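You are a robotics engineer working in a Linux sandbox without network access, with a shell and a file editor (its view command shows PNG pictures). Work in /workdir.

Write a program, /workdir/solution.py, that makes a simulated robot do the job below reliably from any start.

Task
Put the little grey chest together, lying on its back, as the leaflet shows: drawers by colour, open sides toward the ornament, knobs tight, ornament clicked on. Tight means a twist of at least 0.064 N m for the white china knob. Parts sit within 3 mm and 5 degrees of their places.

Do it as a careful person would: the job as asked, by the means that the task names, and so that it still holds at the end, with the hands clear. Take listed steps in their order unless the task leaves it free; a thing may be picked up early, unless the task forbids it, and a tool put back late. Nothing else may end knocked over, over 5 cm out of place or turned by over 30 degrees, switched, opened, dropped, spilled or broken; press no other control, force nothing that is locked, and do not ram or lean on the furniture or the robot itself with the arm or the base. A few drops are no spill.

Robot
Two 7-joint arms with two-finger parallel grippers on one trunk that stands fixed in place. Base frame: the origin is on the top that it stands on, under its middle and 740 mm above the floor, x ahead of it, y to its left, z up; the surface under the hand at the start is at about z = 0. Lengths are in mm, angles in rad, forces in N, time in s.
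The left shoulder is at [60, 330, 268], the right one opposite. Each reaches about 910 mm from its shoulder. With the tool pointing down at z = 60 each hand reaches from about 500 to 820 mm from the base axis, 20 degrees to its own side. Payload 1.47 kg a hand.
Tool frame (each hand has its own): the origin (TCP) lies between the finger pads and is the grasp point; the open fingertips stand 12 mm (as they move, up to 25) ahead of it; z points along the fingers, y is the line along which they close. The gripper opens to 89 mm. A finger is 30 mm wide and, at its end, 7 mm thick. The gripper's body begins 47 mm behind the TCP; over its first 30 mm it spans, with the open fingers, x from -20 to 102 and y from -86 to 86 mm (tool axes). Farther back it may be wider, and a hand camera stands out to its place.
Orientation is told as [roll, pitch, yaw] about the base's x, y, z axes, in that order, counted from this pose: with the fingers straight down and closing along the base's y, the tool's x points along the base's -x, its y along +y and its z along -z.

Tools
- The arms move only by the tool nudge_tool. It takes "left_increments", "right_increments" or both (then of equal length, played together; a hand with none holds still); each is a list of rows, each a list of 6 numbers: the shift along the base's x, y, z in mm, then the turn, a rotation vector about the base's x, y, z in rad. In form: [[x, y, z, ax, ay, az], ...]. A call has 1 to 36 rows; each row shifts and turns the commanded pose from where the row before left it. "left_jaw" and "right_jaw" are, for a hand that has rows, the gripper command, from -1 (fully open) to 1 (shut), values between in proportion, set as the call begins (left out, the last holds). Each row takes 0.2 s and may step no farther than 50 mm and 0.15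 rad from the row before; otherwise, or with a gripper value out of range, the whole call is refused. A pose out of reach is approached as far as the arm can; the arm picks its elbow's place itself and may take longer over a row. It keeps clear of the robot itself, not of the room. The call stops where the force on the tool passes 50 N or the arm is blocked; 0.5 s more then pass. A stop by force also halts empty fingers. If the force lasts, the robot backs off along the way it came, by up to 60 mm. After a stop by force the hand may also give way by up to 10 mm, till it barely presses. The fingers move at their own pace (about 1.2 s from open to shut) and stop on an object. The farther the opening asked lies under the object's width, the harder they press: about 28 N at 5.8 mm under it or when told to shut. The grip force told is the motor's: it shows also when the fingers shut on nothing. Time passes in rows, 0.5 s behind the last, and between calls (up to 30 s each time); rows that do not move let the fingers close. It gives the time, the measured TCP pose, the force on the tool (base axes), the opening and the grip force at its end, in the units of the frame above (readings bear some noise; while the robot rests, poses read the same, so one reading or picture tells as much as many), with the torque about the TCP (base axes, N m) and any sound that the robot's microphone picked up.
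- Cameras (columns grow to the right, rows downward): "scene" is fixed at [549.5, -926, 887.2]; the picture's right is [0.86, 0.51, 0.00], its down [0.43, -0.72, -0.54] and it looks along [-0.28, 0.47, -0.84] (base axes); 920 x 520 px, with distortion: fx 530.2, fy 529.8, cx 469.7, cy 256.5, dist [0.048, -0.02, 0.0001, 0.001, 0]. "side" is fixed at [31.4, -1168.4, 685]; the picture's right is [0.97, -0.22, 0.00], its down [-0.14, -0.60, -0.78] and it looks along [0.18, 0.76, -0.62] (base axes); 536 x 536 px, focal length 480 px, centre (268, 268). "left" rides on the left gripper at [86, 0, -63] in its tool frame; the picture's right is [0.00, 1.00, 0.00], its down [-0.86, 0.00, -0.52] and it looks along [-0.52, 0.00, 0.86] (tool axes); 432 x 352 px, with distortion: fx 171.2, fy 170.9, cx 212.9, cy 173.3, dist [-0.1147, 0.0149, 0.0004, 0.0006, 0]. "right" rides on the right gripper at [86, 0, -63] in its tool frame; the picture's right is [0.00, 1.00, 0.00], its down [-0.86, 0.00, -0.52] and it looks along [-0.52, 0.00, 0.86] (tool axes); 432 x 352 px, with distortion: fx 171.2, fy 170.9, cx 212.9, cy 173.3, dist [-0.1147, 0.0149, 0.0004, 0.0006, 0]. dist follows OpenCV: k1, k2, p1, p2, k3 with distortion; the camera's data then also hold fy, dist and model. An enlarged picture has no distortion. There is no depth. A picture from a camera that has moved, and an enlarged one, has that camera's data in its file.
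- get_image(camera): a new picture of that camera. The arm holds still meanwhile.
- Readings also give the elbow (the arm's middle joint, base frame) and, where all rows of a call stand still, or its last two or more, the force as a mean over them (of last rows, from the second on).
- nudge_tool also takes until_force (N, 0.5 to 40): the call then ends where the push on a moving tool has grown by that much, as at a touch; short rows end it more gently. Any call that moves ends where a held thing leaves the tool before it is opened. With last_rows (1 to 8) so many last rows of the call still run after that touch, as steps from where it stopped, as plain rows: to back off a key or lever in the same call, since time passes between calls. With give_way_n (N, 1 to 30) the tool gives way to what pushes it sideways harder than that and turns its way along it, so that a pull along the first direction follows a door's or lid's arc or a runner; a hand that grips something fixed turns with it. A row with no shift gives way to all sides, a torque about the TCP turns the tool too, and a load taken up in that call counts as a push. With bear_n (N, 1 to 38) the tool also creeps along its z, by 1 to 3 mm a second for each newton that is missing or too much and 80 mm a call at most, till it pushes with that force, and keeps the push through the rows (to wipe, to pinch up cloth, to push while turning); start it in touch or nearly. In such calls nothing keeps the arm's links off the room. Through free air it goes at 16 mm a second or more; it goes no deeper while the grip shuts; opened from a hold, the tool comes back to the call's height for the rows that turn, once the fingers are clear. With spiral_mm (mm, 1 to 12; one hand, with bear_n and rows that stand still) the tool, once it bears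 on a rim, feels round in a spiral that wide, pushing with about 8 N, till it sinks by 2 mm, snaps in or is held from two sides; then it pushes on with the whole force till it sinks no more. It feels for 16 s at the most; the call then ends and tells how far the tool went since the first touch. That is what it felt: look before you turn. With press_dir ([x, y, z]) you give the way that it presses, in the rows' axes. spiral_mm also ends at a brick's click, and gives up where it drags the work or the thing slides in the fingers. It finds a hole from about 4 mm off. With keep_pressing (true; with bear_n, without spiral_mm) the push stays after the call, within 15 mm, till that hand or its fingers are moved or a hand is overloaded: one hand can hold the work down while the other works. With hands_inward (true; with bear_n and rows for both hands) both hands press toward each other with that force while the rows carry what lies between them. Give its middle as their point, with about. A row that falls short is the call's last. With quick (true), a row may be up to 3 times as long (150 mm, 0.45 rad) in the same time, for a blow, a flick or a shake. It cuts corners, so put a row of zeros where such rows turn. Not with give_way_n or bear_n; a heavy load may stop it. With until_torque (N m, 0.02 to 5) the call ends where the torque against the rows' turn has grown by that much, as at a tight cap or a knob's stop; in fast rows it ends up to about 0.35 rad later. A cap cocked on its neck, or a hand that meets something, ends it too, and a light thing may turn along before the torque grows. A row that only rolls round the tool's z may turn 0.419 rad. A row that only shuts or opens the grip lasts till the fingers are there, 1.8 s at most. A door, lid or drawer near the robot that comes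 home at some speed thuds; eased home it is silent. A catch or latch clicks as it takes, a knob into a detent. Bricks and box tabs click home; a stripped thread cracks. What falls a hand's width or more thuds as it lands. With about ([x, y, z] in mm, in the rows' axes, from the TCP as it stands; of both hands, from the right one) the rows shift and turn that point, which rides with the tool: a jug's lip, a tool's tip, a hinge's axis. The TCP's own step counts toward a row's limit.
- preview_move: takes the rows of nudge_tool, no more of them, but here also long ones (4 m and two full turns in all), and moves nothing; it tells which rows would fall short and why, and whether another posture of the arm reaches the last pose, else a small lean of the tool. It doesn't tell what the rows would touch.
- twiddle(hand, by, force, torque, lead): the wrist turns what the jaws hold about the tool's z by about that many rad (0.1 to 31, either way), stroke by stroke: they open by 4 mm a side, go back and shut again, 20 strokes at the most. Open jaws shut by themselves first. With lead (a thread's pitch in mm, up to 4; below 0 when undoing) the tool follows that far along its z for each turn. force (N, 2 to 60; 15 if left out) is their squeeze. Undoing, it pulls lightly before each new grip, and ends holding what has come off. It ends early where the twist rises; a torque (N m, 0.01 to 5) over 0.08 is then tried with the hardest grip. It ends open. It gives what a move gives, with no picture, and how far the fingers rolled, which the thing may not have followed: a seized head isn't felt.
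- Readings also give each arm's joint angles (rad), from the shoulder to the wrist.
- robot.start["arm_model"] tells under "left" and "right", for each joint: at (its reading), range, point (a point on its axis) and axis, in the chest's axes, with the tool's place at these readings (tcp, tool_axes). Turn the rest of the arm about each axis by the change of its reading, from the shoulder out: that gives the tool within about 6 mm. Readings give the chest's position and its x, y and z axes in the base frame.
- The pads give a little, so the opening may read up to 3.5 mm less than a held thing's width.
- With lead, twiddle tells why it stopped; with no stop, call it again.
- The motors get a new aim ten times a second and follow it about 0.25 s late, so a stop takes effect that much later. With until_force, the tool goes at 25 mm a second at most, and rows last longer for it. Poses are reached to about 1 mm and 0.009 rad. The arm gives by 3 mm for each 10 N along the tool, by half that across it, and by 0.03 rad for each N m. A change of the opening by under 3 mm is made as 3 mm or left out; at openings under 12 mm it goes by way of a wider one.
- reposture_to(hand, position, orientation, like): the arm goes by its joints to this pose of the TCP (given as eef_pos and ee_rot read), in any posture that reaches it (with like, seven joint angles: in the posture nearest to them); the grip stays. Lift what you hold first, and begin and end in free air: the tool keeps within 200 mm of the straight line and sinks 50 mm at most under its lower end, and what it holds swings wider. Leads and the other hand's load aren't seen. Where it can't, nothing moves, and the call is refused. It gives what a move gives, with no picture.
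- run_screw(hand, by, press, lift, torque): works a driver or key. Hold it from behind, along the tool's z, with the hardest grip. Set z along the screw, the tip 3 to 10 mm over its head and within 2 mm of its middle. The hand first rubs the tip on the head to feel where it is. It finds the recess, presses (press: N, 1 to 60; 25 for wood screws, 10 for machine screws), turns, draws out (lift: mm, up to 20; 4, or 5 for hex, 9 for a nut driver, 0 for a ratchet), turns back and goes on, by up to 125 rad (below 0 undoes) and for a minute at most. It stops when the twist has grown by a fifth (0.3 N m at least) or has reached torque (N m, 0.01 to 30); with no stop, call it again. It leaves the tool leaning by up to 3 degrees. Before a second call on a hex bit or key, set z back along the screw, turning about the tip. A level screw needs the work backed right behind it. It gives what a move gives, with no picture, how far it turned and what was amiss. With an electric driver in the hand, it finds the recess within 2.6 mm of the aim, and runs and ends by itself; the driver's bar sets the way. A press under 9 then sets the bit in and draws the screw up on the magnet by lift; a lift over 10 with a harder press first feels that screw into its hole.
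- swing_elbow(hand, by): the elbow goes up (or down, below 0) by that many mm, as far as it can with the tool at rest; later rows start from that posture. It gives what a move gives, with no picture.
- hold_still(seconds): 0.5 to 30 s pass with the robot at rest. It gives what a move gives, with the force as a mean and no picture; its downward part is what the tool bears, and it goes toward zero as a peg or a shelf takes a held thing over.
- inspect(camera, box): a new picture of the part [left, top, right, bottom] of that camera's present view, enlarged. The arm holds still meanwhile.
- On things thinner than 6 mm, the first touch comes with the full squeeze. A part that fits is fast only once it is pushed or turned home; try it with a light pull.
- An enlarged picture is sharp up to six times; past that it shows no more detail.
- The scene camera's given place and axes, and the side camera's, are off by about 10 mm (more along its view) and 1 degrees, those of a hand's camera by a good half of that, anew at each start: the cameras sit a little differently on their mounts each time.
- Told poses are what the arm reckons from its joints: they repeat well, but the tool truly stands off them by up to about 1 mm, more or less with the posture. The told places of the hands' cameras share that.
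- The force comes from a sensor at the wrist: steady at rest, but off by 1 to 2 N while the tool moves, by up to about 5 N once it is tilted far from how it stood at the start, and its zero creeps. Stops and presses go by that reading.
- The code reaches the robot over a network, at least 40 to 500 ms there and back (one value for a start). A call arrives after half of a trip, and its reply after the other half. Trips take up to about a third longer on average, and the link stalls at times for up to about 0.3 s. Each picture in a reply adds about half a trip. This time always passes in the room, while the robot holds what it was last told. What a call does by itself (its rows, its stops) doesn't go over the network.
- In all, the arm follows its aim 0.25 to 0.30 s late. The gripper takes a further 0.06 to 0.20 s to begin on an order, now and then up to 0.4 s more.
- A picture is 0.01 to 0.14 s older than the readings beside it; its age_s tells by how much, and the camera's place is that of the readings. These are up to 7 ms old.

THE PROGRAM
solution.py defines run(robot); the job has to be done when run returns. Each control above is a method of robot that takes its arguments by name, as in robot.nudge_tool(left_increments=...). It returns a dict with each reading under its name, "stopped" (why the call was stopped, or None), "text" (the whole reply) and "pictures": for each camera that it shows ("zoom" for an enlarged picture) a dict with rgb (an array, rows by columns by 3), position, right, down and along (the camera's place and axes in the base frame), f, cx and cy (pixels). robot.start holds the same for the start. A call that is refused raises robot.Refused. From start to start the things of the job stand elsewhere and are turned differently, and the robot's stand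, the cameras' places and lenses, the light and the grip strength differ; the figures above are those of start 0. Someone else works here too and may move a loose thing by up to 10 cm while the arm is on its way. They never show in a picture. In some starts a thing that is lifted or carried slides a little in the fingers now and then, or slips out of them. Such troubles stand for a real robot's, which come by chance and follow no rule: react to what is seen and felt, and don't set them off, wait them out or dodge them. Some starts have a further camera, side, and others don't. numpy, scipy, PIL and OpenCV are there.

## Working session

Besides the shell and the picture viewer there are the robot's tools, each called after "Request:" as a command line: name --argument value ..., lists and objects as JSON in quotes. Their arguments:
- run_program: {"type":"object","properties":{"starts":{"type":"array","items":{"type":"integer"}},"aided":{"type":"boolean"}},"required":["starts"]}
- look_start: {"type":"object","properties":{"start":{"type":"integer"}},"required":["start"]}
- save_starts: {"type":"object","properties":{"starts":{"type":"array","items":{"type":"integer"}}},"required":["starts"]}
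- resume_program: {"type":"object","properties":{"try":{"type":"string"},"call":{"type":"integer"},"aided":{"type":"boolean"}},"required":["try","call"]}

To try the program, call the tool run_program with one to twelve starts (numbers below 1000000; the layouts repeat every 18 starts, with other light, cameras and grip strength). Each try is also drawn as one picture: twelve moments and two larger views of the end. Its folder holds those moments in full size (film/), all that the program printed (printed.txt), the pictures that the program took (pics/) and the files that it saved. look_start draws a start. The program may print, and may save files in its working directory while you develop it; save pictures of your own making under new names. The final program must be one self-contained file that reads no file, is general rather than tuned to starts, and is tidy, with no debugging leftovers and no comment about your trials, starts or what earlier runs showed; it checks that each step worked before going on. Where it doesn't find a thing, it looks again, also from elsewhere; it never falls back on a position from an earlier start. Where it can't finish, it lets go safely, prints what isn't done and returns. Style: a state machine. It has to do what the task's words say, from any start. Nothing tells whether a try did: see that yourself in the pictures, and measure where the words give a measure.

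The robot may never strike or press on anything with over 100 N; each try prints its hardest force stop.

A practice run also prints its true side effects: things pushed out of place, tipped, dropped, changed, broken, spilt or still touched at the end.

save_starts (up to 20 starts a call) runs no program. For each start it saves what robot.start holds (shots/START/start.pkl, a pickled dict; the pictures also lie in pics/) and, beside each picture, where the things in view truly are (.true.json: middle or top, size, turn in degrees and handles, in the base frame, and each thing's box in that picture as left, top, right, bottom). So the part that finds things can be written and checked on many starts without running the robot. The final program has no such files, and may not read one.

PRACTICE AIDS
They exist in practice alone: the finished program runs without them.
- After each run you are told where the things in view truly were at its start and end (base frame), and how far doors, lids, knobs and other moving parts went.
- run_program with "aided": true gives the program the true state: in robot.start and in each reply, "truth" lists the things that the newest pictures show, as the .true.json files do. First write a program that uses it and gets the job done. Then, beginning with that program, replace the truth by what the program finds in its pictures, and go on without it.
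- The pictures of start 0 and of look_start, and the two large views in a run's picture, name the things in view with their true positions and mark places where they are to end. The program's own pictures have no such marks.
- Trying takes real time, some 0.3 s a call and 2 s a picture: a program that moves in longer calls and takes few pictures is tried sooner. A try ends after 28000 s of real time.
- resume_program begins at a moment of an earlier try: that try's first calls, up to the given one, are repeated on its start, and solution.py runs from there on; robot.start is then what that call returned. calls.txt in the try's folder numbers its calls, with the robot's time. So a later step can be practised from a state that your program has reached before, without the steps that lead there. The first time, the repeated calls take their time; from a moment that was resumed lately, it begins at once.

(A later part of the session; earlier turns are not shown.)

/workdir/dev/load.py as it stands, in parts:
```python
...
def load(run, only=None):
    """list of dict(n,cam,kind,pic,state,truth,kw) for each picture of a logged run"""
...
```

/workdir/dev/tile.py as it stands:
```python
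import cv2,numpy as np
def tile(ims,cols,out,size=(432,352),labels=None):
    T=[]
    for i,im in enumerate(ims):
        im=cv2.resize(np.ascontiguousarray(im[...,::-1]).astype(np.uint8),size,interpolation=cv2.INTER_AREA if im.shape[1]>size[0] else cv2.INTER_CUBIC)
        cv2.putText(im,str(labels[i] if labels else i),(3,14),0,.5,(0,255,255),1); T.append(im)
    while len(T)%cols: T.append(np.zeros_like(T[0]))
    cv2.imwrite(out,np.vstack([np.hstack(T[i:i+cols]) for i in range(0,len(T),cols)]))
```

Request:
run_program --starts '[48,37,39,40]' --aided true

```text
start 48: the program ran to its end; ended at 2297 s after 905 calls; force stops 0; side effects: none; picture: runs/020_start48/film.png
truly, at the start (base frame, mm): little grey chest middle [356.0, 101.0, 39.0], turned -92.0 degrees; long divider middle [421.0, -147.0, 41.0], turned -69.0 degrees; short divider middle [346.0, -175.0, 41.0], turned -69.0 degrees; short divider middle [384.0, -161.0, 41.0], turned -69.0 degrees; small pink drawer middle [405.0, 292.0, 40.0], turned 68.0 degrees; small yellow drawer middle [191.0, 297.0, 40.0], turned 162.0 degrees; small green drawer middle [338.0, 436.0, 40.0], turned -80.0 degrees; small teal drawer middle [435.0, 413.0, 40.0], turned -66.0 degrees; small blue drawer middle [213.0, 379.0, 40.0], turned 15.0 degrees; small purple drawer middle [302.0, 276.0, 40.0], turned -95.0 degrees; white china knob middle [198.0, -8.0, 13.0], turned 77.0 degrees; white china knob middle [187.0, -100.0, 13.0], turned -68.0 degrees; white china knob middle [83.0, -35.0, 13.0], turned -101.0 degrees; white china knob middle [196.0, 83.0, 13.0], turned -174.0 degrees; white china knob middle [206.0, -54.0, 13.0], turned -96.0 degrees; white china knob middle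 [279.0, -205.0, 13.0], turned -84.0 degrees
truly, at the end (base frame, mm): little grey chest middle [354.0, 101.0, 39.0], turned -93.0 degrees; long divider middle [347.0, 102.0, 38.0], turned -93.0 degrees; short divider middle [345.0, 70.0, 38.0], turned -4.0 degrees; short divider middle [349.0, 133.0, 38.0], turned -3.0 degrees; small pink drawer middle [379.0, 164.0, 45.0], turned -94.0 degrees; small yellow drawer middle [376.0, 100.0, 45.0], turned -93.0 degrees; small green drawer middle [372.0, 36.0, 45.0], turned -93.0 degrees; small teal drawer middle [324.0, 167.0, 45.0], turned -93.0 degrees; small blue drawer middle [320.0, 103.0, 45.0], turned -93.0 degrees; small purple drawer middle [317.0, 39.0, 45.0], turned -93.0 degrees; white china knob middle [379.0, 164.0, 88.0], turned 104.0 degrees; white china knob middle [317.0, 39.0, 88.0], turned -53.0 degrees; white china knob middle [324.0, 167.0, 88.0], turned -164.0 degrees; white china knob middle [320.0, 103.0, 88.0], turned -177.0 degrees; white china knob middle [376.0, 100.0, 88.0], turned -71.0 degrees; white china knob middle [372.0, 36.0, 88.0], turned -57.0 degrees
AIM: the long divider cannot be made out in the fingers
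INSERT: the ornament does not go in
CHECK: the left hand fell short: out of reach
PULL_OUT: the ornament left the fingers
CLICK: the left hand fell short: out of reach
PULL_OUT: the left hand fell short: stopped in row 3 (left hand): the force on the tool changed by as much as was asked; the commanded pose now lies on the row's line, as far along as the tool got
CLICK: the left hand fell short: out of reach
PULL_OUT: the left hand fell short: stopped in row 3 (left hand): the force on the tool changed by as much as was asked; the commanded pose now lies on the row's line, as far along as the tool got
CLICK: the left hand fell short: out of reach
AIM: the ornament left the fingers
CLICK: the left hand fell short: out of reach
PULL_OUT: the ornament left the fingers
CLICK: the left hand fell short: out of reach
PULL_OUT: the ornament left the fingers
Not done: ornament
real time 2575 calls 905

start 37: the program ran to its end; ended at 3233 s after 1631 calls; force stops 0; side effects: none; picture: runs/020_start37/film.png
truly, at the start (base frame, mm): little grey chest middle [296.0, 204.0, 39.0], turned -84.0 degrees; long divider middle [447.0, -3.0, 41.0], turned -72.0 degrees; short divider middle [371.0, -27.0, 41.0], turned -72.0 degrees; short divider middle [409.0, -15.0, 41.0], turned -72.0 degrees; small pink drawer middle [442.0, 444.0, 40.0], turned -110.0 degrees; small yellow drawer middle [209.0, 439.0, 40.0], turned -24.0 degrees; small green drawer middle [311.0, 519.0, 40.0], turned -94.0 degrees; small teal drawer middle [383.0, 565.0, 40.0], turned -175.0 degrees; small blue drawer middle [175.0, 532.0, 40.0], turned 6.0 degrees; small purple drawer middle [360.0, 415.0, 40.0], turned -69.0 degrees; white china knob middle [94.0, 217.0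, 13.0], turned -6.0 degrees; white china knob middle [47.0, 109.0, 13.0], turned 45.0 degrees; white china knob middle [260.0, -131.0, 13.0], turned 138.0 degrees; white china knob middle [251.0, 40.0, 13.0], turned -95.0 degrees; white china knob middle [195.0, 51.0, 13.0], turned -119.0 degrees; white china knob middle [262.0, -26.0, 13.0], turned 14.0 degrees
truly, at the end (base frame, mm): little grey chest middle [294.0, 205.0, 39.0], turned -84.0 degrees; long divider middle [287.0, 204.0, 38.0], turned -84.0 degrees; short divider middle [284.0, 236.0, 38.0], turned 6.0 degrees; short divider middle [290.0, 172.0, 38.0], turned 6.0 degrees; small pink drawer middle [309.0, 270.0, 45.0], turned -84.0 degrees; small yellow drawer middle [315.0, 206.0, 45.0], turned -84.0 degrees; small green drawer middle [321.0, 142.0, 45.0], turned -84.0 degrees; small teal drawer middle [253.0, 265.0, 45.0], turned -83.0 degrees; small blue drawer middle [259.0, 201.0, 45.0], turned -83.0 degrees; small purple drawer middle [266.0, 137.0, 45.0], turned -84.0 degrees; white china knob middle [309.0, 270.0, 88.0], turned 91.0 degrees; white china knob middle [315.0, 206.0, 88.0], turned -160.0 degrees; white china knob middle [321.0, 142.0, 88.0], turned 174.0 degrees; white china knob middle [259.0, 201.0, 88.0], turned -64.0 degrees; white china knob middle [253.0, 265.0, 88.0], turned -112.0 degrees; white china knob middle [266.0, 137.0, 88.0], turned 20.0 degrees
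PICK: the yellow drawer left the fingers
SET_ASIDE: the right arm finds no way across
SET_ASIDE: the right arm finds no way across
SET_ASIDE: the right arm finds no way across
SET_ASIDE: the right arm finds no way across
SET_ASIDE: the right arm finds no way across
AIM: the ornament cannot be made out in the fingers
AIM: the ornament cannot be made out in the fingers
AIM: the ornament cannot be made out in the fingers
INSERT: the ornament does not go in
INSERT: the ornament does not go in
INSERT: the ornament does not go in
INSERT: the ornament does not go in
INSERT: the ornament does not go in
INSERT: the ornament does not go in
AIM: the ornament cannot be made out in the fingers
AIM: the ornament cannot be made out in the fingers
INSERT: the ornament does not go in
INSERT: the ornament does not go in
Not done: ornament
real time 3648 calls 1631

start 39: the program ran to its end; ended at 3292 s after 1576 calls; force stops 0; side effects: none; picture: runs/020_start39/film.png
truly, at the start (base frame, mm): little grey chest middle [278.0, 201.0, 39.0], turned -89.0 degrees; long divider middle [427.0, -65.0, 41.0], turned -91.0 degrees; short divider middle [347.0, -63.0, 41.0], turned -91.0 degrees; short divider middle [387.0, -64.0, 41.0], turned -91.0 degrees; small pink drawer middle [392.0, 397.0, 40.0], turned -108.0 degrees; small yellow drawer middle [219.0, 372.0, 40.0], turned -137.0 degrees; small green drawer middle [314.0, 534.0, 40.0], turned -54.0 degrees; small teal drawer middle [442.0, 522.0, 40.0], turned 84.0 degrees; small blue drawer middle [141.0, 477.0, 40.0], turned 159.0 degrees; small purple drawer middle [307.0, 429.0, 40.0], turned -110.0 degrees; white china knob middle [112.0, 138.0, 13.0], turned 155.0 degrees; white china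 knob middle [216.0, 46.0, 13.0], turned -72.0 degrees; white china knob middle [151.0, -115.0, 13.0], turned 29.0 degrees; white china knob middle [412.0, 156.0, 13.0], turned -105.0 degrees; white china knob middle [270.0, 24.0, 13.0], turned 4.0 degrees; white china knob middle [261.0, -117.0, 13.0], turned 5.0 degrees
truly, at the end (base frame, mm): little grey chest middle [276.0, 207.0, 39.0], turned -90.0 degrees; long divider middle [269.0, 207.0, 38.0], turned -90.0 degrees; short divider middle [269.0, 238.0, 38.0], turned 0.0 degrees; short divider middle [269.0, 174.0, 38.0], turned 0.0 degrees; small pink drawer middle [297.0, 271.0, 45.0], turned -90.0 degrees; small yellow drawer middle [297.0, 206.0, 45.0], turned -90.0 degrees; small green drawer middle [297.0, 142.0, 45.0], turned -90.0 degrees; small teal drawer middle [241.0, 270.0, 45.0], turned -88.0 degrees; small blue drawer middle [242.0, 207.0, 45.0], turned -90.0 degrees; small purple drawer middle [241.0, 142.0, 45.0], turned -90.0 degrees; white china knob middle [241.0, 270.0, 88.0], turned 156.0 degrees; white china knob middle [241.0, 142.0, 88.0], turned -71.0 degrees; white china knob middle [242.0, 207.0, 88.0], turned 58.0 degrees; white china knob middle [297.0, 142.0, 88.0], turned -104.0 degrees; white china knob middle [297.0, 271.0, 88.0], turned 34.0 degrees; white china knob middle [297.0, 206.0, 88.0], turned 35.0 degrees
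INSERT: the ornament does not go in
AIM: the ornament cannot be made out in the fingers
AIM: the ornament cannot be made out in the fingers
INSERT: the ornament does not go in
AIM: the ornament cannot be made out in the fingers
AIM: the ornament cannot be made out in the fingers
INSERT: the ornament does not go in
INSERT: the ornament does not go in
AIM: the ornament cannot be made out in the fingers
INSERT: the ornament does not go in
AIM: the ornament cannot be made out in the fingers
INSERT: the ornament does not go in
INSERT: the ornament does not go in
Not done: ornament
real time 3639 calls 1576

start 40: the program ran to its end; ended at 1949 s after 783 calls; force stops 0; side effects: wc knob1 is still touched; picture: runs/020_start40/film.png
truly, at the start (base frame, mm): little grey chest middle [329.0, -251.0, 39.0], turned -90.0 degrees; long divider middle [447.0, -540.0, 41.0], turned -85.0 degrees; short divider middle [367.0, -547.0, 41.0], turned -85.0 degrees; short divider middle [407.0, -544.0, 41.0], turned -85.0 degrees; small pink drawer middle [431.0, -93.0, 40.0], turned 88.0 degrees; small yellow drawer middle [113.0, -218.0, 40.0], turned -45.0 degrees; small green drawer middle [208.0, -57.0, 40.0], turned -102.0 degrees; small teal drawer middle [331.0, 43.0, 40.0], turned 128.0 degrees; small blue drawer middle [109.0, -84.0, 40.0], turned 71.0 degrees; small purple drawer middle [345.0, -40.0, 40.0], turned -86.0 degrees; white china knob middle [185.0, -365.0, 13.0], turned 172.0 degrees; white china knob middle [115.0, -511.0, 13.0], turned 10.0 degrees; white china knob middle [162.0, -558.0, 13.0], turned 99.0 degrees; white china knob middle [302.0, -396.0, 13.0], turned 131.0 degrees; white china knob middle [218.0,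 -493.0, 13.0], turned -85.0 degrees; white china knob middle [307.0, -611.0, 13.0], turned -28.0 degrees
truly, at the end (base frame, mm): little grey chest middle [327.0, -252.0, 39.0], turned -91.0 degrees; long divider middle [320.0, -252.0, 38.0], turned -91.0 degrees; short divider middle [320.0, -284.0, 38.0], turned -1.0 degrees; short divider middle [320.0, -220.0, 38.0], turned -1.0 degrees; small pink drawer middle [348.0, -188.0, 45.0], turned -91.0 degrees; small yellow drawer middle [348.0, -252.0, 45.0], turned -90.0 degrees; small green drawer middle [347.0, -317.0, 45.0], turned -90.0 degrees; small teal drawer middle [293.0, -188.0, 45.0], turned -91.0 degrees; small blue drawer middle [-273.0, -703.0, 257.0], turned 109.0 degrees; small purple drawer middle [291.0, -316.0, 45.0], turned -90.0 degrees; white china knob middle [348.0, -188.0, 88.0], turned -102.0 degrees; white china knob middle [-272.0, -702.0, 305.0], turned -9.0 degrees; white china knob middle [291.0, -316.0, 88.0], turned 160.0 degrees; white china knob middle [302.0, -396.0, 13.0], turned 131.0 degrees; white china knob middle [348.0, -252.0, 88.0], turned 5.0 degrees; white china knob middle [347.0, -317.0, 88.0], turned 33.0 degrees
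PICK: the right short divider left the fingers
PICK: the teal drawer left the fingers
TIGHTEN: the right hand fell short: out of reach
PULL_OUT: the blue drawer's knob is not in its seat
PICK: no hand has room to take the blue drawer's knob to its seat
PICK: no hand has room to take the blue drawer's knob to its seat
PICK: no hand has room to take the blue drawer's knob to its seat
PICK: no hand has room to take the blue drawer's knob to its seat
PICK: no hand has room to take the blue drawer's knob to its seat
PICK: no hand has room to take the blue drawer's knob to its seat
PICK: no hand has room to take the blue drawer's knob to its seat
PICK: no hand has room to take the blue drawer's knob to its seat
PICK: no hand has room to take the blue drawer's knob to its seat
PICK: no hand has room to take the blue drawer's knob to its seat
PICK: no hand has room to take the blue drawer's knob to its seat
Not done: blue drawer's knob, teal drawer's knob, ornament
real time 2132 calls 783
```

```bash
cd /workdir; grep -n "NEXT teal drawer's knob" runs/020_*/notes.txt; awk '/NEXT teal drawer.s knob/{f=1} f' runs/020_start48/notes.txt | head -70 | cut -c1-200
```

```text
runs/020_start37/notes.txt:387:[2182s n708 c708 r2498] NEXT teal drawer's knob
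runs/020_start39/notes.txt:337:[2080s n627 c625 r2317] NEXT teal drawer's knob
runs/020_start48/notes.txt:359:[2012s n672 c672 r2256] NEXT teal drawer's knob
[2012s n672 c672 r2256] NEXT teal drawer's knob
[2012s n672 c672 r2256] PICK ornament
   errand left [ 1.43 -0.13  0.    2.15  0.    1.12  1.54] 28 28 False [ 104. -165.    0.]
   seen 0.92 42 [ 1.091  0.672  0.     0.     0.    -0.004]
   grip 22.0 [-0.11 -0.06 -0.07] [ 0.8 -0.9  0.7]
[2035s n686 c686 r2276] CARRY ornament
   chest 0.91 358 [-0.806  0.908 -0.164 -0.001 -0.     0.002]
[2040s n690 c690 r2284] AIM ornament
   held LOOSE 0.82 0.95 57 [-0.113  0.224 -0.074  0.    -0.     0.001] [ 1.386  0.489 -2.163  0.     0.016  0.003]
   held firm 0.97 0.96 169 [ 2.094  0.382 -2.234  0.     0.016  0.003] [ 2.117  0.386 -2.242  0.     0.015  0.003]
   chest 0.84 849 [ 0.473 -0.025  0.524 -0.001  0.002 -0.001]
[2045s n694 c694 r2293] INSERT ornament
   aimed [ 0.  -0.2  2.6 -2.  -2.1  1.3] [ 0.3 -1.1  0.2] [ 0.09  0.03 -0.02]
   first False [ 0.8 -0.6  1.  -2.  -4.1  0.3] [ 0.7 -0.7  0.8] [ 0.12  0.06 -0.02]
[2049s n697 c697 r2298] AIM ornament
   held firm 0.99 0.99 57 [ 1.864  0.293 -2.325  0.     0.016  0.004] [ 1.967  0.293 -2.574  0.     0.015  0.004]
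   held firm 0.96 0.96 169 [ 1.923  0.366 -2.573  0.     0.015  0.003] [ 2.054  0.378 -2.728  0.     0.015  0.003]
   chest 0.86 863 [ 0.107  0.038  0.697  0.     0.002 -0.001]
[2050s n701 c701 r2302] INSERT ornament
   aimed [-0.4 -0.1  3.   5.   8.   1.5] [ 0.7 -1.   0.5] [ 0.09  0.06 -0.03]
   first False [-0.2 -0.1  2.7  5.   4.   2.6] [ 0.8 -0.5  0.9] [ 0.09  0.07 -0.02]
[2056s n705 c705 r2310] AIM ornament
   held LOOSE 0.97 0.97 55 [ 2.079  0.288 -2.664  0.     0.015  0.005] [ 2.144  0.282 -2.929  0.     0.012  0.005]
   held LOOSE 0.98 0.98 165 [ 2.027  0.75  -2.768  0.     0.013  0.004] [ 2.219  0.78  -2.933  0.     0.017  0.004]
   chest 0.87 863 [ 0.173 -0.022  0.654 -0.     0.002  0.   ]
[2056s n709 c709 r2314] INSERT ornament
   aimed [ 0.4 -0.2  2.5 -2.9 -1.2  2.1] [ 0.7 -0.8  0.4] [ 0.13  0.07 -0.02]
   first False [ 0.7 -0.3  2.3 -2.9 -1.2  2.1] [ 0.5 -0.7  0.9] [ 0.13  0.07 -0.01]
[2064s n716 c716 r2325] AIM ornament
   held firm 0.97 0.97 58 [ 2.527  0.247 -2.857  0.     0.017  0.004] [ 2.374  0.226 -2.582  0.     0.017  0.005]
   held firm 0.96 0.97 167 [ 2.326  0.583 -2.6    0.     0.018  0.003] [ 2.184  0.566 -2.394  0.     0.017  0.003]
   chest 0.86 866 [-0.011  0.259  0.804  0.     0.002  0.   ]
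[2065s n720 c720 r2330] INSERT ornament
   aimed [ 0.2  0.5  2.4  2.1 -1.9 -0.8] [ 0.4 -1.3  0.4] [ 0.12  0.05 -0.02]
   first False [ 0.6  1.3  1.7  2.1 -1.9 -2.8] [ 0.5 -0.6  1. ] [ 0.12  0.06 -0.01]
[2072s n726 c726 r2343] AIM ornament
   held firm 0.99 0.99 58 [ 2.025  0.353 -2.668  0.     0.018  0.005] [ 2.048  0.341 -2.814  0.     0.016  0.005]
   held firm 0.96 0.97 169 [ 2.195  0.517 -2.618  0.     0.018  0.004] [ 2.089  0.51  -2.499  0.     0.016  0.004]
   chest 0.85 861 [-0.173 -0.117  0.583  0.     0.002 -0.   ]
[2073s n730 c730 r2348] INSERT ornament
   aimed [-1.3 -0.2  2.7  2.1 -1.6 -1.5] [ 0.7 -1.1  0.5] [ 0.1   0.08 -0.02]
   first False [-1.1 -0.4  2.6  2.1 -3.6 -1.5] [ 0.5 -1.1  1.1] [ 0.17  0.07 -0.02]
[2078s n734 c734 r2355] AIM ornament
   held LOOSE 0.97 0.99 55 [ 2.092  0.291 -2.705  0.     0.017  0.005] [ 2.177  0.287 -2.958  0.     0.016  0.006]
   held LOOSE 0.94 0.94 176 [ 2.36   0.325 -2.743  0.     0.016  0.004] [ 1.881  0.317 -3.561  0.    -0.008  0.004]
   chest 0.84 847 [-0.102 -0.019  0.509 -0.001  0.002  0.001]
[2079s n738 c738 r2359] INSERT ornament
   aimed [ 0.6  0.1  2.9 -6.9  5.9  5.4] [ 0.5 -1.3  0.5] [ 0.12  0.05 -0.02]
   first False [ 0.9  0.3  1.5 -6.9  5.9  7.4] [ 0.4 -0.8  0.3] [ 0.09  0.06 -0.02]
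[2083s n741 c741 r2364] AIM ornament
   held LOOSE 0.89 0.99 60 [ 1.607  0.295 -3.612  0.    -0.008  0.003] [ 1.576  0.321 -5.143  0.    -0.034  0.003]
   held LOOSE 0.8 0.99 170 [ 1.591  0.374 -4.949  0.    -0.034  0.004] [ 1.695  0.387 -1.973  0.     0.017  0.004]
   chest 0.91 800 [ 0.044 -0.05   0.575  0.     0.002 -0.001]
   held firm 0.98 0.98 60 [ 2.085  0.135 -1.985  0.     0.017  0.004] [ 2.151  0.143 -2.078  0.     0.017  0.004]
   held firm 1.0 1.0 167 [ 1.501  0.485 -2.422  0.     0.015  0.003] [ 1.754  0.532 -2.767  0.     0.016  0.002]
   chest 0.86 865 [ 0.237 -0.184  0.643 -0.     0.002  0.001]
[2086s n749 c749 r2372] INSERT ornament
   aimed [-0.1 -1.1  3.3  2.2 -3.4 -1.8] [ 0.1 -0.9  0.3] [ 0.06  0.   -0.02]
   first False [-0.2 -0.9  1.6  2.2 -4.4 -1.8] [ 0.1 -0.8  1.1] [ 0.08  0.03 -0.01]
!!! INSERT: the ornament does not go in
[2094s n756 c756 r2380] RECOVER ornament
[2094s n756 c756 r2380] REROUTE ornament
[2094s n756 c756 r2380] SET_ASIDE ornament
   held LOOSE 0.67 0.94 58 [ 2.826  0.739 -2.389  0.     0.015  0.003] [ 0.71   0.063  1.693  0.    -0.004  0.002]
   aside [ 1.33  0.14 -1.28] [ 0.1 -0.9  1. ] [310. -70.   0.]
[2113s n766 c766 r2399] PICK ornament
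   errand left [1.01 0.   0.   2.01 0.   1.13 0.23] 27 28 False [310. -70.   0.]
   seen 1.0 42 [ 0.528 -0.513  0.     0.     0.     0.001]
   grip 22.0 [ 0.1  -0.45  0.33] [-0.1 -1.2  0.4]
[2133s n780 c780 r2415] CARRY ornament
```

View /workdir/runs/020_start48/film.png

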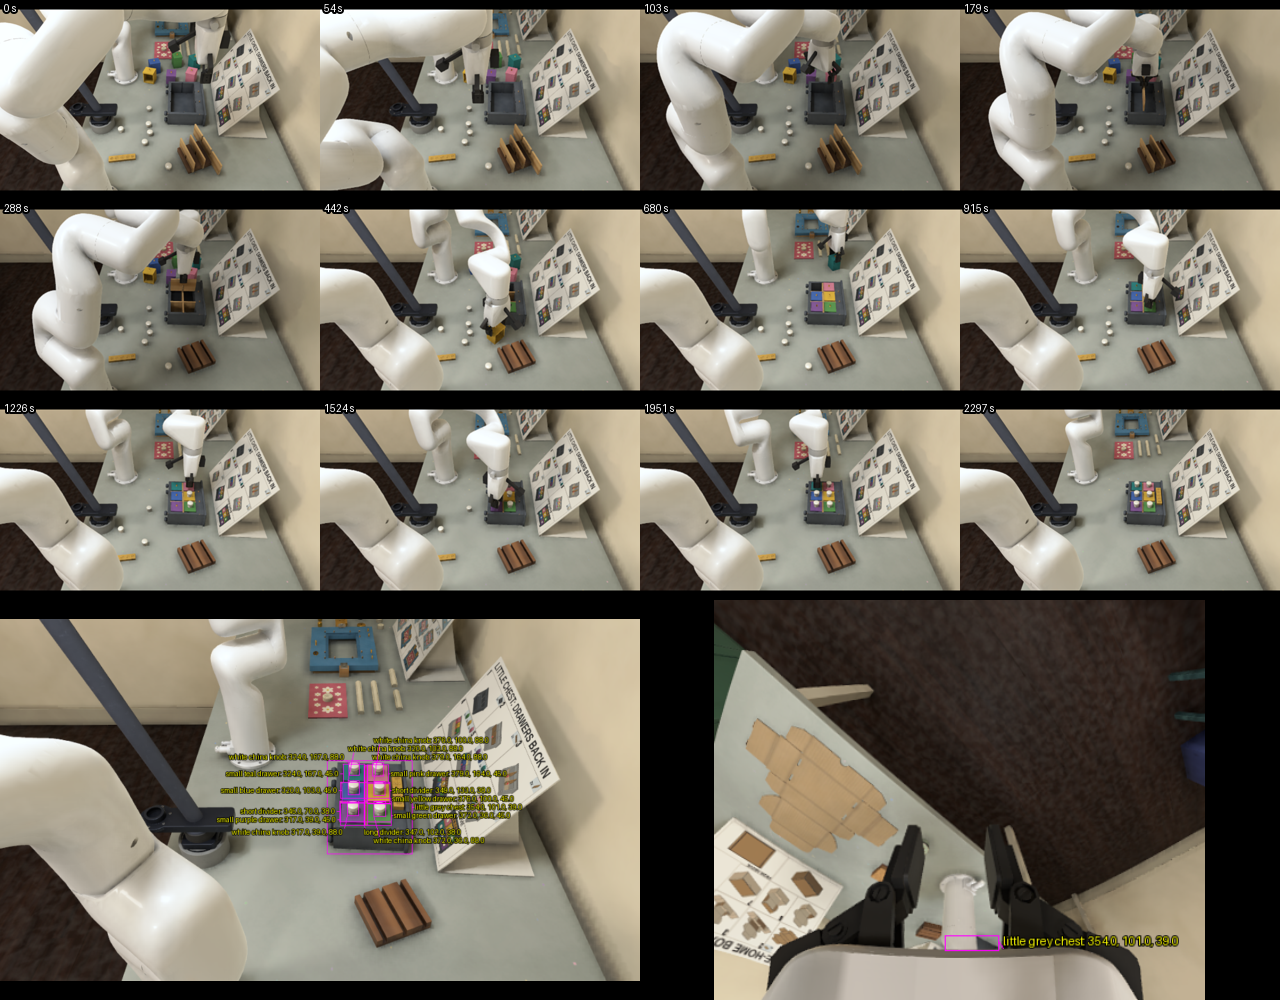

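```bash
cd /workdir && awk '/NEXT teal drawer.s knob/{f=1} f' runs/020_start48/notes.txt | sed -n '70,120p' | cut -c1-170; for s in 37 39; do echo == $s; awk '/NEXT teal drawer.s knob/{f=1} f' runs/020_start$s/notes.txt | grep -E "first|aside|grip|seen" | head -24| cut -c1-120; awk '/NEXT teal drawer.s knob/{f=1} f' runs/020_start$s/notes.txt | grep held | head -8 | cut -c1-140; done
```

```text
[2133s n780 c780 r2415] CARRY ornament
   chest 0.87 398 [-1.303  0.418 -0.139  0.001 -0.    -0.   ]
[2138s n784 c784 r2422] AIM ornament
   held firm 0.99 0.99 54 [ 1.052  0.593 -0.24  -0.     0.    -0.   ] [ 0.778  0.565  0.478 -0.     0.002 -0.   ]
   held LOOSE 0.85 0.94 177 [ 1.21   0.405 -0.262 -0.     0.     0.002] [ 0.695  0.523 -2.011 -0.    -0.043 -0.001]
   chest 0.91 836 [ 0.529 -0.396  0.606  0.004  0.     0.001]
[2143s n788 c788 r2430] INSERT ornament
   aimed [-0.6 -0.9  2.  -3.2  2.6 -1.6] [ 0.  -1.2  0.4] [ 0.07  0.01 -0.02]
   first True [-0.5 -0.8 -0.3 -1.2  2.6  0.5] [ 0.7 -1.3  0.2] [ 0.07  0.06 -0.03]
[2147s n791 c791 r2435] AIM ornament
   held LOOSE 0.88 0.97 58 [ 0.747  0.462 -2.043 -0.    -0.042 -0.001] [ 1.498  0.373 -0.46  -0.     0.011  0.001]
   held LOOSE 0.96 0.95 169 [ 1.675  0.794 -0.474 -0.     0.01   0.003] [ 1.597  0.764 -0.391 -0.     0.009  0.004]
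   chest 0.91 842 [-0.421  0.202  0.733  0.003 -0.     0.   ]
[2148s n795 c795 r2439] INSERT ornament
   aimed [ 0.5 -0.8  2.3  3.6 -0.3  4.2] [ 0.3 -0.9  0.3] [ 0.06  0.04 -0.02]
   first True [ 0.8 -0.3 -2.5 -0.4 -0.3  0.2] [ 0.5 -1.2  0.3] [ 0.03 -0.01 -0.03]
[2156s n800 c800 r2446] CLICK ornament
   press 33 2.16 0.56 [-14.2   6.6  32.9] ['heard: snap']
[2164s n805 c805 r2454] CHECK ornament
!!! CHECK: the left hand fell short: out of reach
[2166s n807 c807 r2457] RECOVER ornament
[2166s n807 c807 r2457] PULL_OUT ornament
   press None 0.86 0.86 [-0.4 -0.9  1.1] []
   grip 22.0 [-0.41 -0.33  0.23] [ 0.8 -1.3  0.8]
!!! PULL_OUT: the ornament left the fingers
[2178s n817 c817 r2471] RECOVER ornament
[2178s n817 c817 r2471] CLICK ornament
   press 33 0.76 0.66 [-14.8   8.1  33.4] []
!!! CLICK: the left hand fell short: out of reach
[2190s n824 c824 r2481] RECOVER ornament
[2190s n824 c824 r2481] PULL_OUT ornament
   press None 0.96 0.96 [ 0.3 -1.2  0.9] []
!!! PULL_OUT: the left hand fell short: stopped in row 3 (left hand): the force on the tool changed by as much as was asked; the commanded pose now lies on the row's line
[2198s n832 c832 r2487] RECOVER ornament
[2198s n832 c832 r2487] CLICK ornament
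   press 33 0.86 0.66 [-15.    8.6  33.4] []
!!! CLICK: the left hand fell short: out of reach
[2208s n839 c839 r2497] RECOVER ornament
[2208s n839 c839 r2497] PULL_OUT ornament
   press None 0.86 0.86 [-0.3 -0.6  1.2] []
!!! PULL_OUT: the left hand fell short: stopped in row 3 (left hand): the force on the tool changed by as much as was asked; the commanded pose now lies on the row's line
[2217s n847 c847 r2504] RECOVER ornament
[2217s n847 c847 r2504] CLICK ornament
   press 33 0.76 0.56 [-14.4   6.9  32.6] []
!!! CLICK: the left hand fell short: out of reach
[2226s n854 c854 r2514] RECOVER ornament
[2226s n854 c854 r2514] PULL_OUT ornament
   press None 0.76 0.76 [-0.1 -0.5  1.2] []
   grip 22.0 [-0.82 -0.6   0.33] [ 2.6 -1.   0.7]
[2238s n864 c864 r2524] AIM ornament
   held firm 0.85 0.87 55 [1.528 0.277 2.213 0.    0.    0.001] [ 1.503  0.253  2.3    0.    -0.     0.002]
== 37
   seen 1.0 40 [ 0.314 -0.521  0.     0.     0.    -0.001]
   grip 21.9 [-0.28 -0.36 -0.07] [-0.2  0.9  0.9]
   first True [-0.3  0.  -0.7 -3.  -2.5  0.9] [-0.2  1.   0.3] [-0.17  0.    0.03]
   first False [-0.5 -0.1  1.1  3.7 -1.3  0.1] [-0.6  0.4  0.5] [-0.17 -0.01  0.03]
   first False [ 0.3  0.   1.2 -1.3  7.9  0.2] [-0.6  1.1  0.9] [-0.18  0.02  0.01]
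   first False [-0.1  1.   1.9  2.8  0.6  3.1] [-0.4  1.   0.4] [-0.19 -0.02  0.02]
   first True [-0.9 -0.1 -1.5 -3.  -0.2  0.2] [-0.2  1.   0.5] [-0.16  0.    0.03]
   aside [-0.59  0.19 -0.92] [-0.1  0.9  1.1] [310. -10.   0.]
   seen 1.0 46 [ 1.933 -0.025  0.     0.     0.    -0.012]
   grip 21.9 [0.37 0.4  0.53] [ 0.4 -0.6  0.2]
   first False [ 0.9 -0.4  2.7  2.   2.6  1.2] [ 0.2 -0.7  0.5] [0.1  0.07 0.  ]
   first False [-0.6 -0.3  3.2  0.2 -4.9 -0.7] [-0.2 -0.2  1. ] [0.12 0.1  0.01]
   aside [ 0.33  0.38 -0.6 ] [ 0.5 -0.5  0.8] [310. -10.   0.]
   seen 1.0 45 [ 0.139 -0.154  0.     0.     0.    -0.011]
   grip 21.9 [-0.02 -0.41  0.23] [ 0.3 -0.5  0.2]
   first False [-0.1  0.1  0.2  5.2  3.1 -2.5] [ 0.6 -1.3  0.7] [0.04 0.06 0.01]
   first False [ 0.1  0.7  2.   5.8 -5.  -5. ] [-0.1  2.2  0.7] [0.21 0.11 0.01]
   first False [ 0.4 -0.3  3.3 -3.9 -0.7  2.9] [-0.1 -0.4  0.6] [0.16 0.11 0.02]
   first False [-0.  -0.1  3.2  1.4 -2.1 -2.4] [-0.3 -0.5  0.7] [0.15 0.11 0.01]
   first True [0.2 0.1 0.8 1.5 3.8 1.9] [ 0.6 -0.8  0. ] [0.15 0.09 0.  ]
   first False [-0.1  0.   3.2 -1.4  0.1 -2.5] [-0.5 -0.7  1.3] [0.18 0.13 0.03]
   first False [-0.1  0.8  0.4  1.5  1.6  3.5] [ 1.  -0.8  0.5] [ 0.13  0.09 -0.01]
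   aside [-0.62  0.99 -0.95] [ 0.5 -0.7  0.6] [310. -10.   0.]
   seen 1.0 45 [-0.532  0.295  0.     0.     0.    -0.006]
   held firm 0.96 0.97 54 [ 0.756  1.245 -0.005 -0.    -0.     0.   ] [ 0.459  1.227 -0.113 -0.    -0.015  0.001]
   held LOOSE 0.89 0.99 160 [ 0.637  1.539 -0.461 -0.    -0.002  0.001] [ 1.677  1.786 -2.013 -0.     0.009  0.002]
   held LOOSE 1.0 0.99 57 [ 1.441  1.51  -2.081 -0.     0.009  0.001] [ 1.056  1.565 -5.577 -0.    -0.061  0.001]
   held LOOSE 0.89 0.95 155 [ 1.441  2.513 -5.486 -0.    -0.06  -0.006] [ 2.123  2.232 -2.354 -0.001  0.012  0.   ]
   held firm 1.0 1.0 52 [ 2.112  2.099 -2.36  -0.001  0.012  0.001] [ 1.818  2.072 -1.993 -0.001  0.005  0.001]
   held LOOSE 0.94 0.97 159 [ 1.892  1.506 -2.395 -0.001  0.012  0.001] [ 2.261  1.398 -1.019 -0.001  0.075  0.004]
   held LOOSE 0.9 1.0 53 [ 2.346  1.276 -1.02  -0.001  0.075  0.005] [ 1.969  1.348 -2.281 -0.001  0.013  0.004]
   held LOOSE 0.95 0.98 169 [ 1.983  1.441 -2.419 -0.001  0.013  0.002] [ 1.499  1.748 -5.741 -0.001 -0.055 -0.005]
== 39
   seen 1.0 51 [ 0.512 -0.062  0.     0.     0.     0.001]
   grip 22.1 [ 0.18 -0.08  0.01] [-0.6 -0.8 -0.1]
   aside [ 0.01  0.45 -0.45] [-0.7 -0.7  0. ] [280. -10.   0.]
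   seen 0.99 56 [-0.211  0.611  0.     0.     0.    -0.002]
   grip 22.1 [ 0.7  -0.48 -0.17] [-0.5 -0.5 -0.1]
   first False [-0.1 -0.1  1.4 -2.  -1.9  4.2] [-0.7 -0.7  0. ] [ 0.06 -0.09 -0.01]
   first False [ 0.2 -0.2  0.9 -4.   6.  -3.9] [-0.6 -0.7 -0.3] [ 0.04 -0.1  -0.02]
   first False [-0.3 -0.4  3.8  7.6 -2.   1.8] [-4.  -1.7  2.7] [ 0.14 -0.01  0.1 ]
   first True [ 0.1  0.8 -1.   2.6 -0.2 -3.6] [-0.4 -0.8 -0.5] [ 0.07 -0.12  0.01]
   first True [-0.9  0.1 -0.4 -3.6  3.2 -3.7] [-0.7 -0.6 -0.8] [ 0.1  -0.12 -0.01]
   first False [ 0.3 -0.1  1.2  1.4  2.2 -0.6] [-0.6 -0.6 -0.2] [ 0.04 -0.1   0.  ]
   first False [-0.7 -0.5  0.6  4.2 -0.4 -2.5] [-1.1 -0.5 -0.5] [ 0.09 -0.09 -0.02]
   aside [ 0.65  0.18 -2.25] [-1.  -0.6  0. ] [280. -10.   0.]
   seen 1.0 56 [-0.311 -0.014  0.     0.     0.    -0.002]
   grip 22.1 [-0.32  0.43 -0.17] [-0.5 -0.4 -0.4]
   first False [ 0.2  0.2  0.6  3.   0.8 -3.2] [-0.2 -0.8 -0.2] [ 0.08 -0.05 -0.01]
   first True [-0.4  0.4 -0.2 -3.8  1.4  1.6] [-0.4 -0.4 -0.6] [ 0.06 -0.08  0.  ]
   first False [ 0.3 -0.7  1.4  6.9 -2.9 -0.3] [-0.7 -0.6 -0.2] [ 0.07 -0.09 -0.01]
   first True [-0.5 -0.1 -0.3 -6.4  4.9 -1.8] [-0.2 -0.9 -0.7] [ 0.08 -0.07  0.  ]
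   first True [-0.3  0.5 -1.4  2.4 -3.3  6.5] [-0.3 -1.1 -0.6] [ 0.11 -0.08 -0.01]
   first False [-0.4 -0.4  0.8  2.   1.6 -4.3] [-0.8 -0.7 -0.4] [ 0.09 -0.07 -0.02]
   aside [-0.17 -0.23 -2.23] [-1.  -0.4  0.4] [280. -10.   0.]
   seen 0.99 56 [-0.428  0.926  0.     0.     0.    -0.003]
   grip 22.1 [ 0.89 -0.52  0.53] [-0.5 -0.8 -0.1]
   held firm 0.97 0.97 70 [-0.203  0.031 -0.154 -0.    -0.    -0.001] [ 0.768  0.095 -1.484 -0.     0.015 -0.001]
   held firm 0.93 0.94 59 [-0.399 -0.094  0.04   0.    -0.     0.001] [ 0.338  0.036 -1.412 -0.     0.001  0.003]
   held LOOSE 0.78 0.94 165 [-0.783  0.143  0.003 -0.    -0.001  0.002] [ 0.737  0.704 -2.622  0.     0.005  0.003]
   held firm 0.99 0.99 57 [ 1.024  0.713 -2.529  0.     0.005  0.003] [ 0.769  0.651 -2.001  0.     0.006  0.003]
   held firm 0.98 0.98 161 [ 0.91   0.735 -2.296  0.     0.006  0.003] [ 0.84   0.711 -2.167  0.     0.007  0.004]
   held LOOSE 0.99 0.96 59 [ 0.842  0.266 -2.301  0.     0.006  0.004] [ 0.399  0.455 -5.282 -0.    -0.058  0.002]
   held LOOSE 0.86 0.87 163 [ 0.141  0.847 -5.105 -0.    -0.057 -0.005] [ 0.125  0.773 -4.05  -0.001 -0.039 -0.005]
   held LOOSE 0.93 0.99 59 [ 0.705  0.392 -4.036 -0.001 -0.039 -0.005] [ 0.839  0.27  -2.16  -0.001 -0.004 -0.004]
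```

```bash
cd /workdir && cat dev/calls.py | head -30; for r in 008 009; do grep -l snap runs/${r}_start6/*; done; grep -n -i -E "orn|snap" runs/009_start6/printed.txt | head -20
```

```text
import sys,json,numpy as np
np.set_printoptions(suppress=True,linewidth=200,precision=3)
run,a,b=sys.argv[1],int(sys.argv[2]),int(sys.argv[3])
for l in open(f'/workdir/runs/{run}/log.jsonl'):
    d=json.loads(l); r=d['reply']; k=d['kw']
    if not a<=d['n']<=b: continue
    h=k.get('hand') or ('left' if 'left_increments' in k else 'right')
    s=f"{d['n']} {d['name'][:7]} {h[0]} "
    if d['name']=='reposture_to': s+=f"to {np.round(k['position'])} like {np.round(k['like'],2)} "
    elif h+'_increments' in k: R=np.array(k[h+'_increments']); s+=f"{len(R)}r {R.sum(0)[:3].round(2)}{(R.sum(0)[3:]*1e3).round().astype(int)} "+' '.join(f'{x}={round(v,2) if isinstance(v,float) else v}' for x,v in k.items() if 'incr' not in x)+' '
    else: s+=str(k)+' '
    if 'refused' in r: s+='REFUSED '+r['refused']
    if h+'_eef_pos' in r and d['name']!='preview_move':
        s+=f"-> t{r['clock']} {r[h+'_eef_pos']} {r[h+'_ee_rot']} F{r[h+'_force']} T{r[h+'_ft_torque']} w{r[h+'_width']}"
        if len(sys.argv)>4: s+=f" q{np.round(r[h+'_joint angles'],2)}"
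        extra=[x for x in r['text'].split('\n') if not x.startswith(('left_','right_','clock','chest','truth'))]
        s+=' '+' | '.join(extra)[:260]
    elif d['name']=='preview_move': s+=r['text'][:200]
    print(s)
runs/008_start6/log.pklgrep: runs/008_start6/film: Is a directory
grep: runs/008_start6/pics: Is a directory
grep: runs/009_start6/film: Is a directory
grep: runs/009_start6/pics: Is a directory
```

```bash
cd /workdir/dev && cat t18.py | head -40; cat > t23.py <<'E'
from util import *
ims=[]
for run,n0,n1 in (('020_start48',678,694),('020_start39',627,660)):
    es=load('../runs/'+run,lambda e:n0<=e['n']<=n1)
    print([(e['n'],e['kind']) for e in es])
    ims+=[e['pic']['rgb'] for e in es if e['kind']=='zoom'][:3]
tile(ims,3,'../v/a.png',(600,490))
E
python t23.py
```

```text
from util import *
import re
np.set_printoptions(suppress=True,linewidth=200,precision=2)
def groups(runs,word):
    """first AIM of each part: (run, part name, arm, [views' entries])"""
    for run in runs:
        snaps=pickle.load(open(f'/workdir/runs/{run}/snaps.pkl','rb')); seen=set()
        L=re.findall(r'\[\d+s n(\d+) c(\d+) r\d+\] (\w+) (.*)',open(f'/workdir/runs/{run}/notes.txt').read())
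        for (n,c,st,name),(n2,*_) in zip(L,L[1:]):
            if st=='AIM' and word in name and name not in seen and (word!='drawer' or 'knob' not in name):
                seen.add(name); J=lib._thaw(snaps[int(c),'AIM'],None)
                es=load('/workdir/runs/'+run,lambda e:int(n)<e['n']<=int(n2))
                k=[i for i,e in enumerate(es) if e['kind']!='zoom']+[len(es)]
                yield run,name,J,es[k[0]:k[1]]
RUNS=['018_start38','018_start42','018_start46','018_start53']
if __name__=='__main__':
  for run,name,J,es in groups(RUNS,'divider'):
    arm=J['arm']; part=J['part']; T=toolpose(es[0]['state'],arm.name); hinge=T@frame(Z*(fingertips_ahead(6)-6))
    V=[mkview(e,arm.mount) for e in es]
    for v in V: v.range[:]=1e4
    f=fit(V,part.kind.shape,T@arm.held,np.array([2.1,2.1,.1,.002,.002,.004]),hinge=hinge)
    s=f'{run[-2:]} {name[:7]:8} noslip {difference(inverse(T)@f.pose,arm.held)*[1,1,1,1e3,1e3,1e3]} s{f.support:.2f} '
    for v in V:
        E=Edges(v,v.pose,part.kind.shape,f.pose,(),f.pose); o,c=E.nearest(.8); p,t=outline(v,v.pose,part.kind.shape,f.pose,())
        m=(abs(t[:,0])>.9)&(p[:,2]>65)&(c>.5)&(p[:,0]*np.sign((inverse(f.pose)@v.pose)[0,3])>17)
        out=o*np.sign(E.by_pose[:,1])*np.sign(p[:,1])
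        s+=' | %.2f %.2f px sc %.1f'%(np.median(out[m&(p[:,1]>0)]),np.median(out[m&(p[:,1]<0)]),np.median(E.scale[m])) if m.sum()>3 else ' | -'
    g=fit(V,part.kind.shape,f.pose,np.array([2.1,.5,4,.002,.04,.004]),hinge=hinge)
    print(s,'\n      free',difference(inverse(T)@g.pose,arm.held)*[1,1,1,1e3,1e3,1e3],'s%.2f'%g.support)
[(680, 'left'), (681, 'zoom'), (690, 'left'), (691, 'left'), (693, 'left'), (694, 'zoom')]
[(640, 'left'), (641, 'zoom'), (651, 'left')]
```

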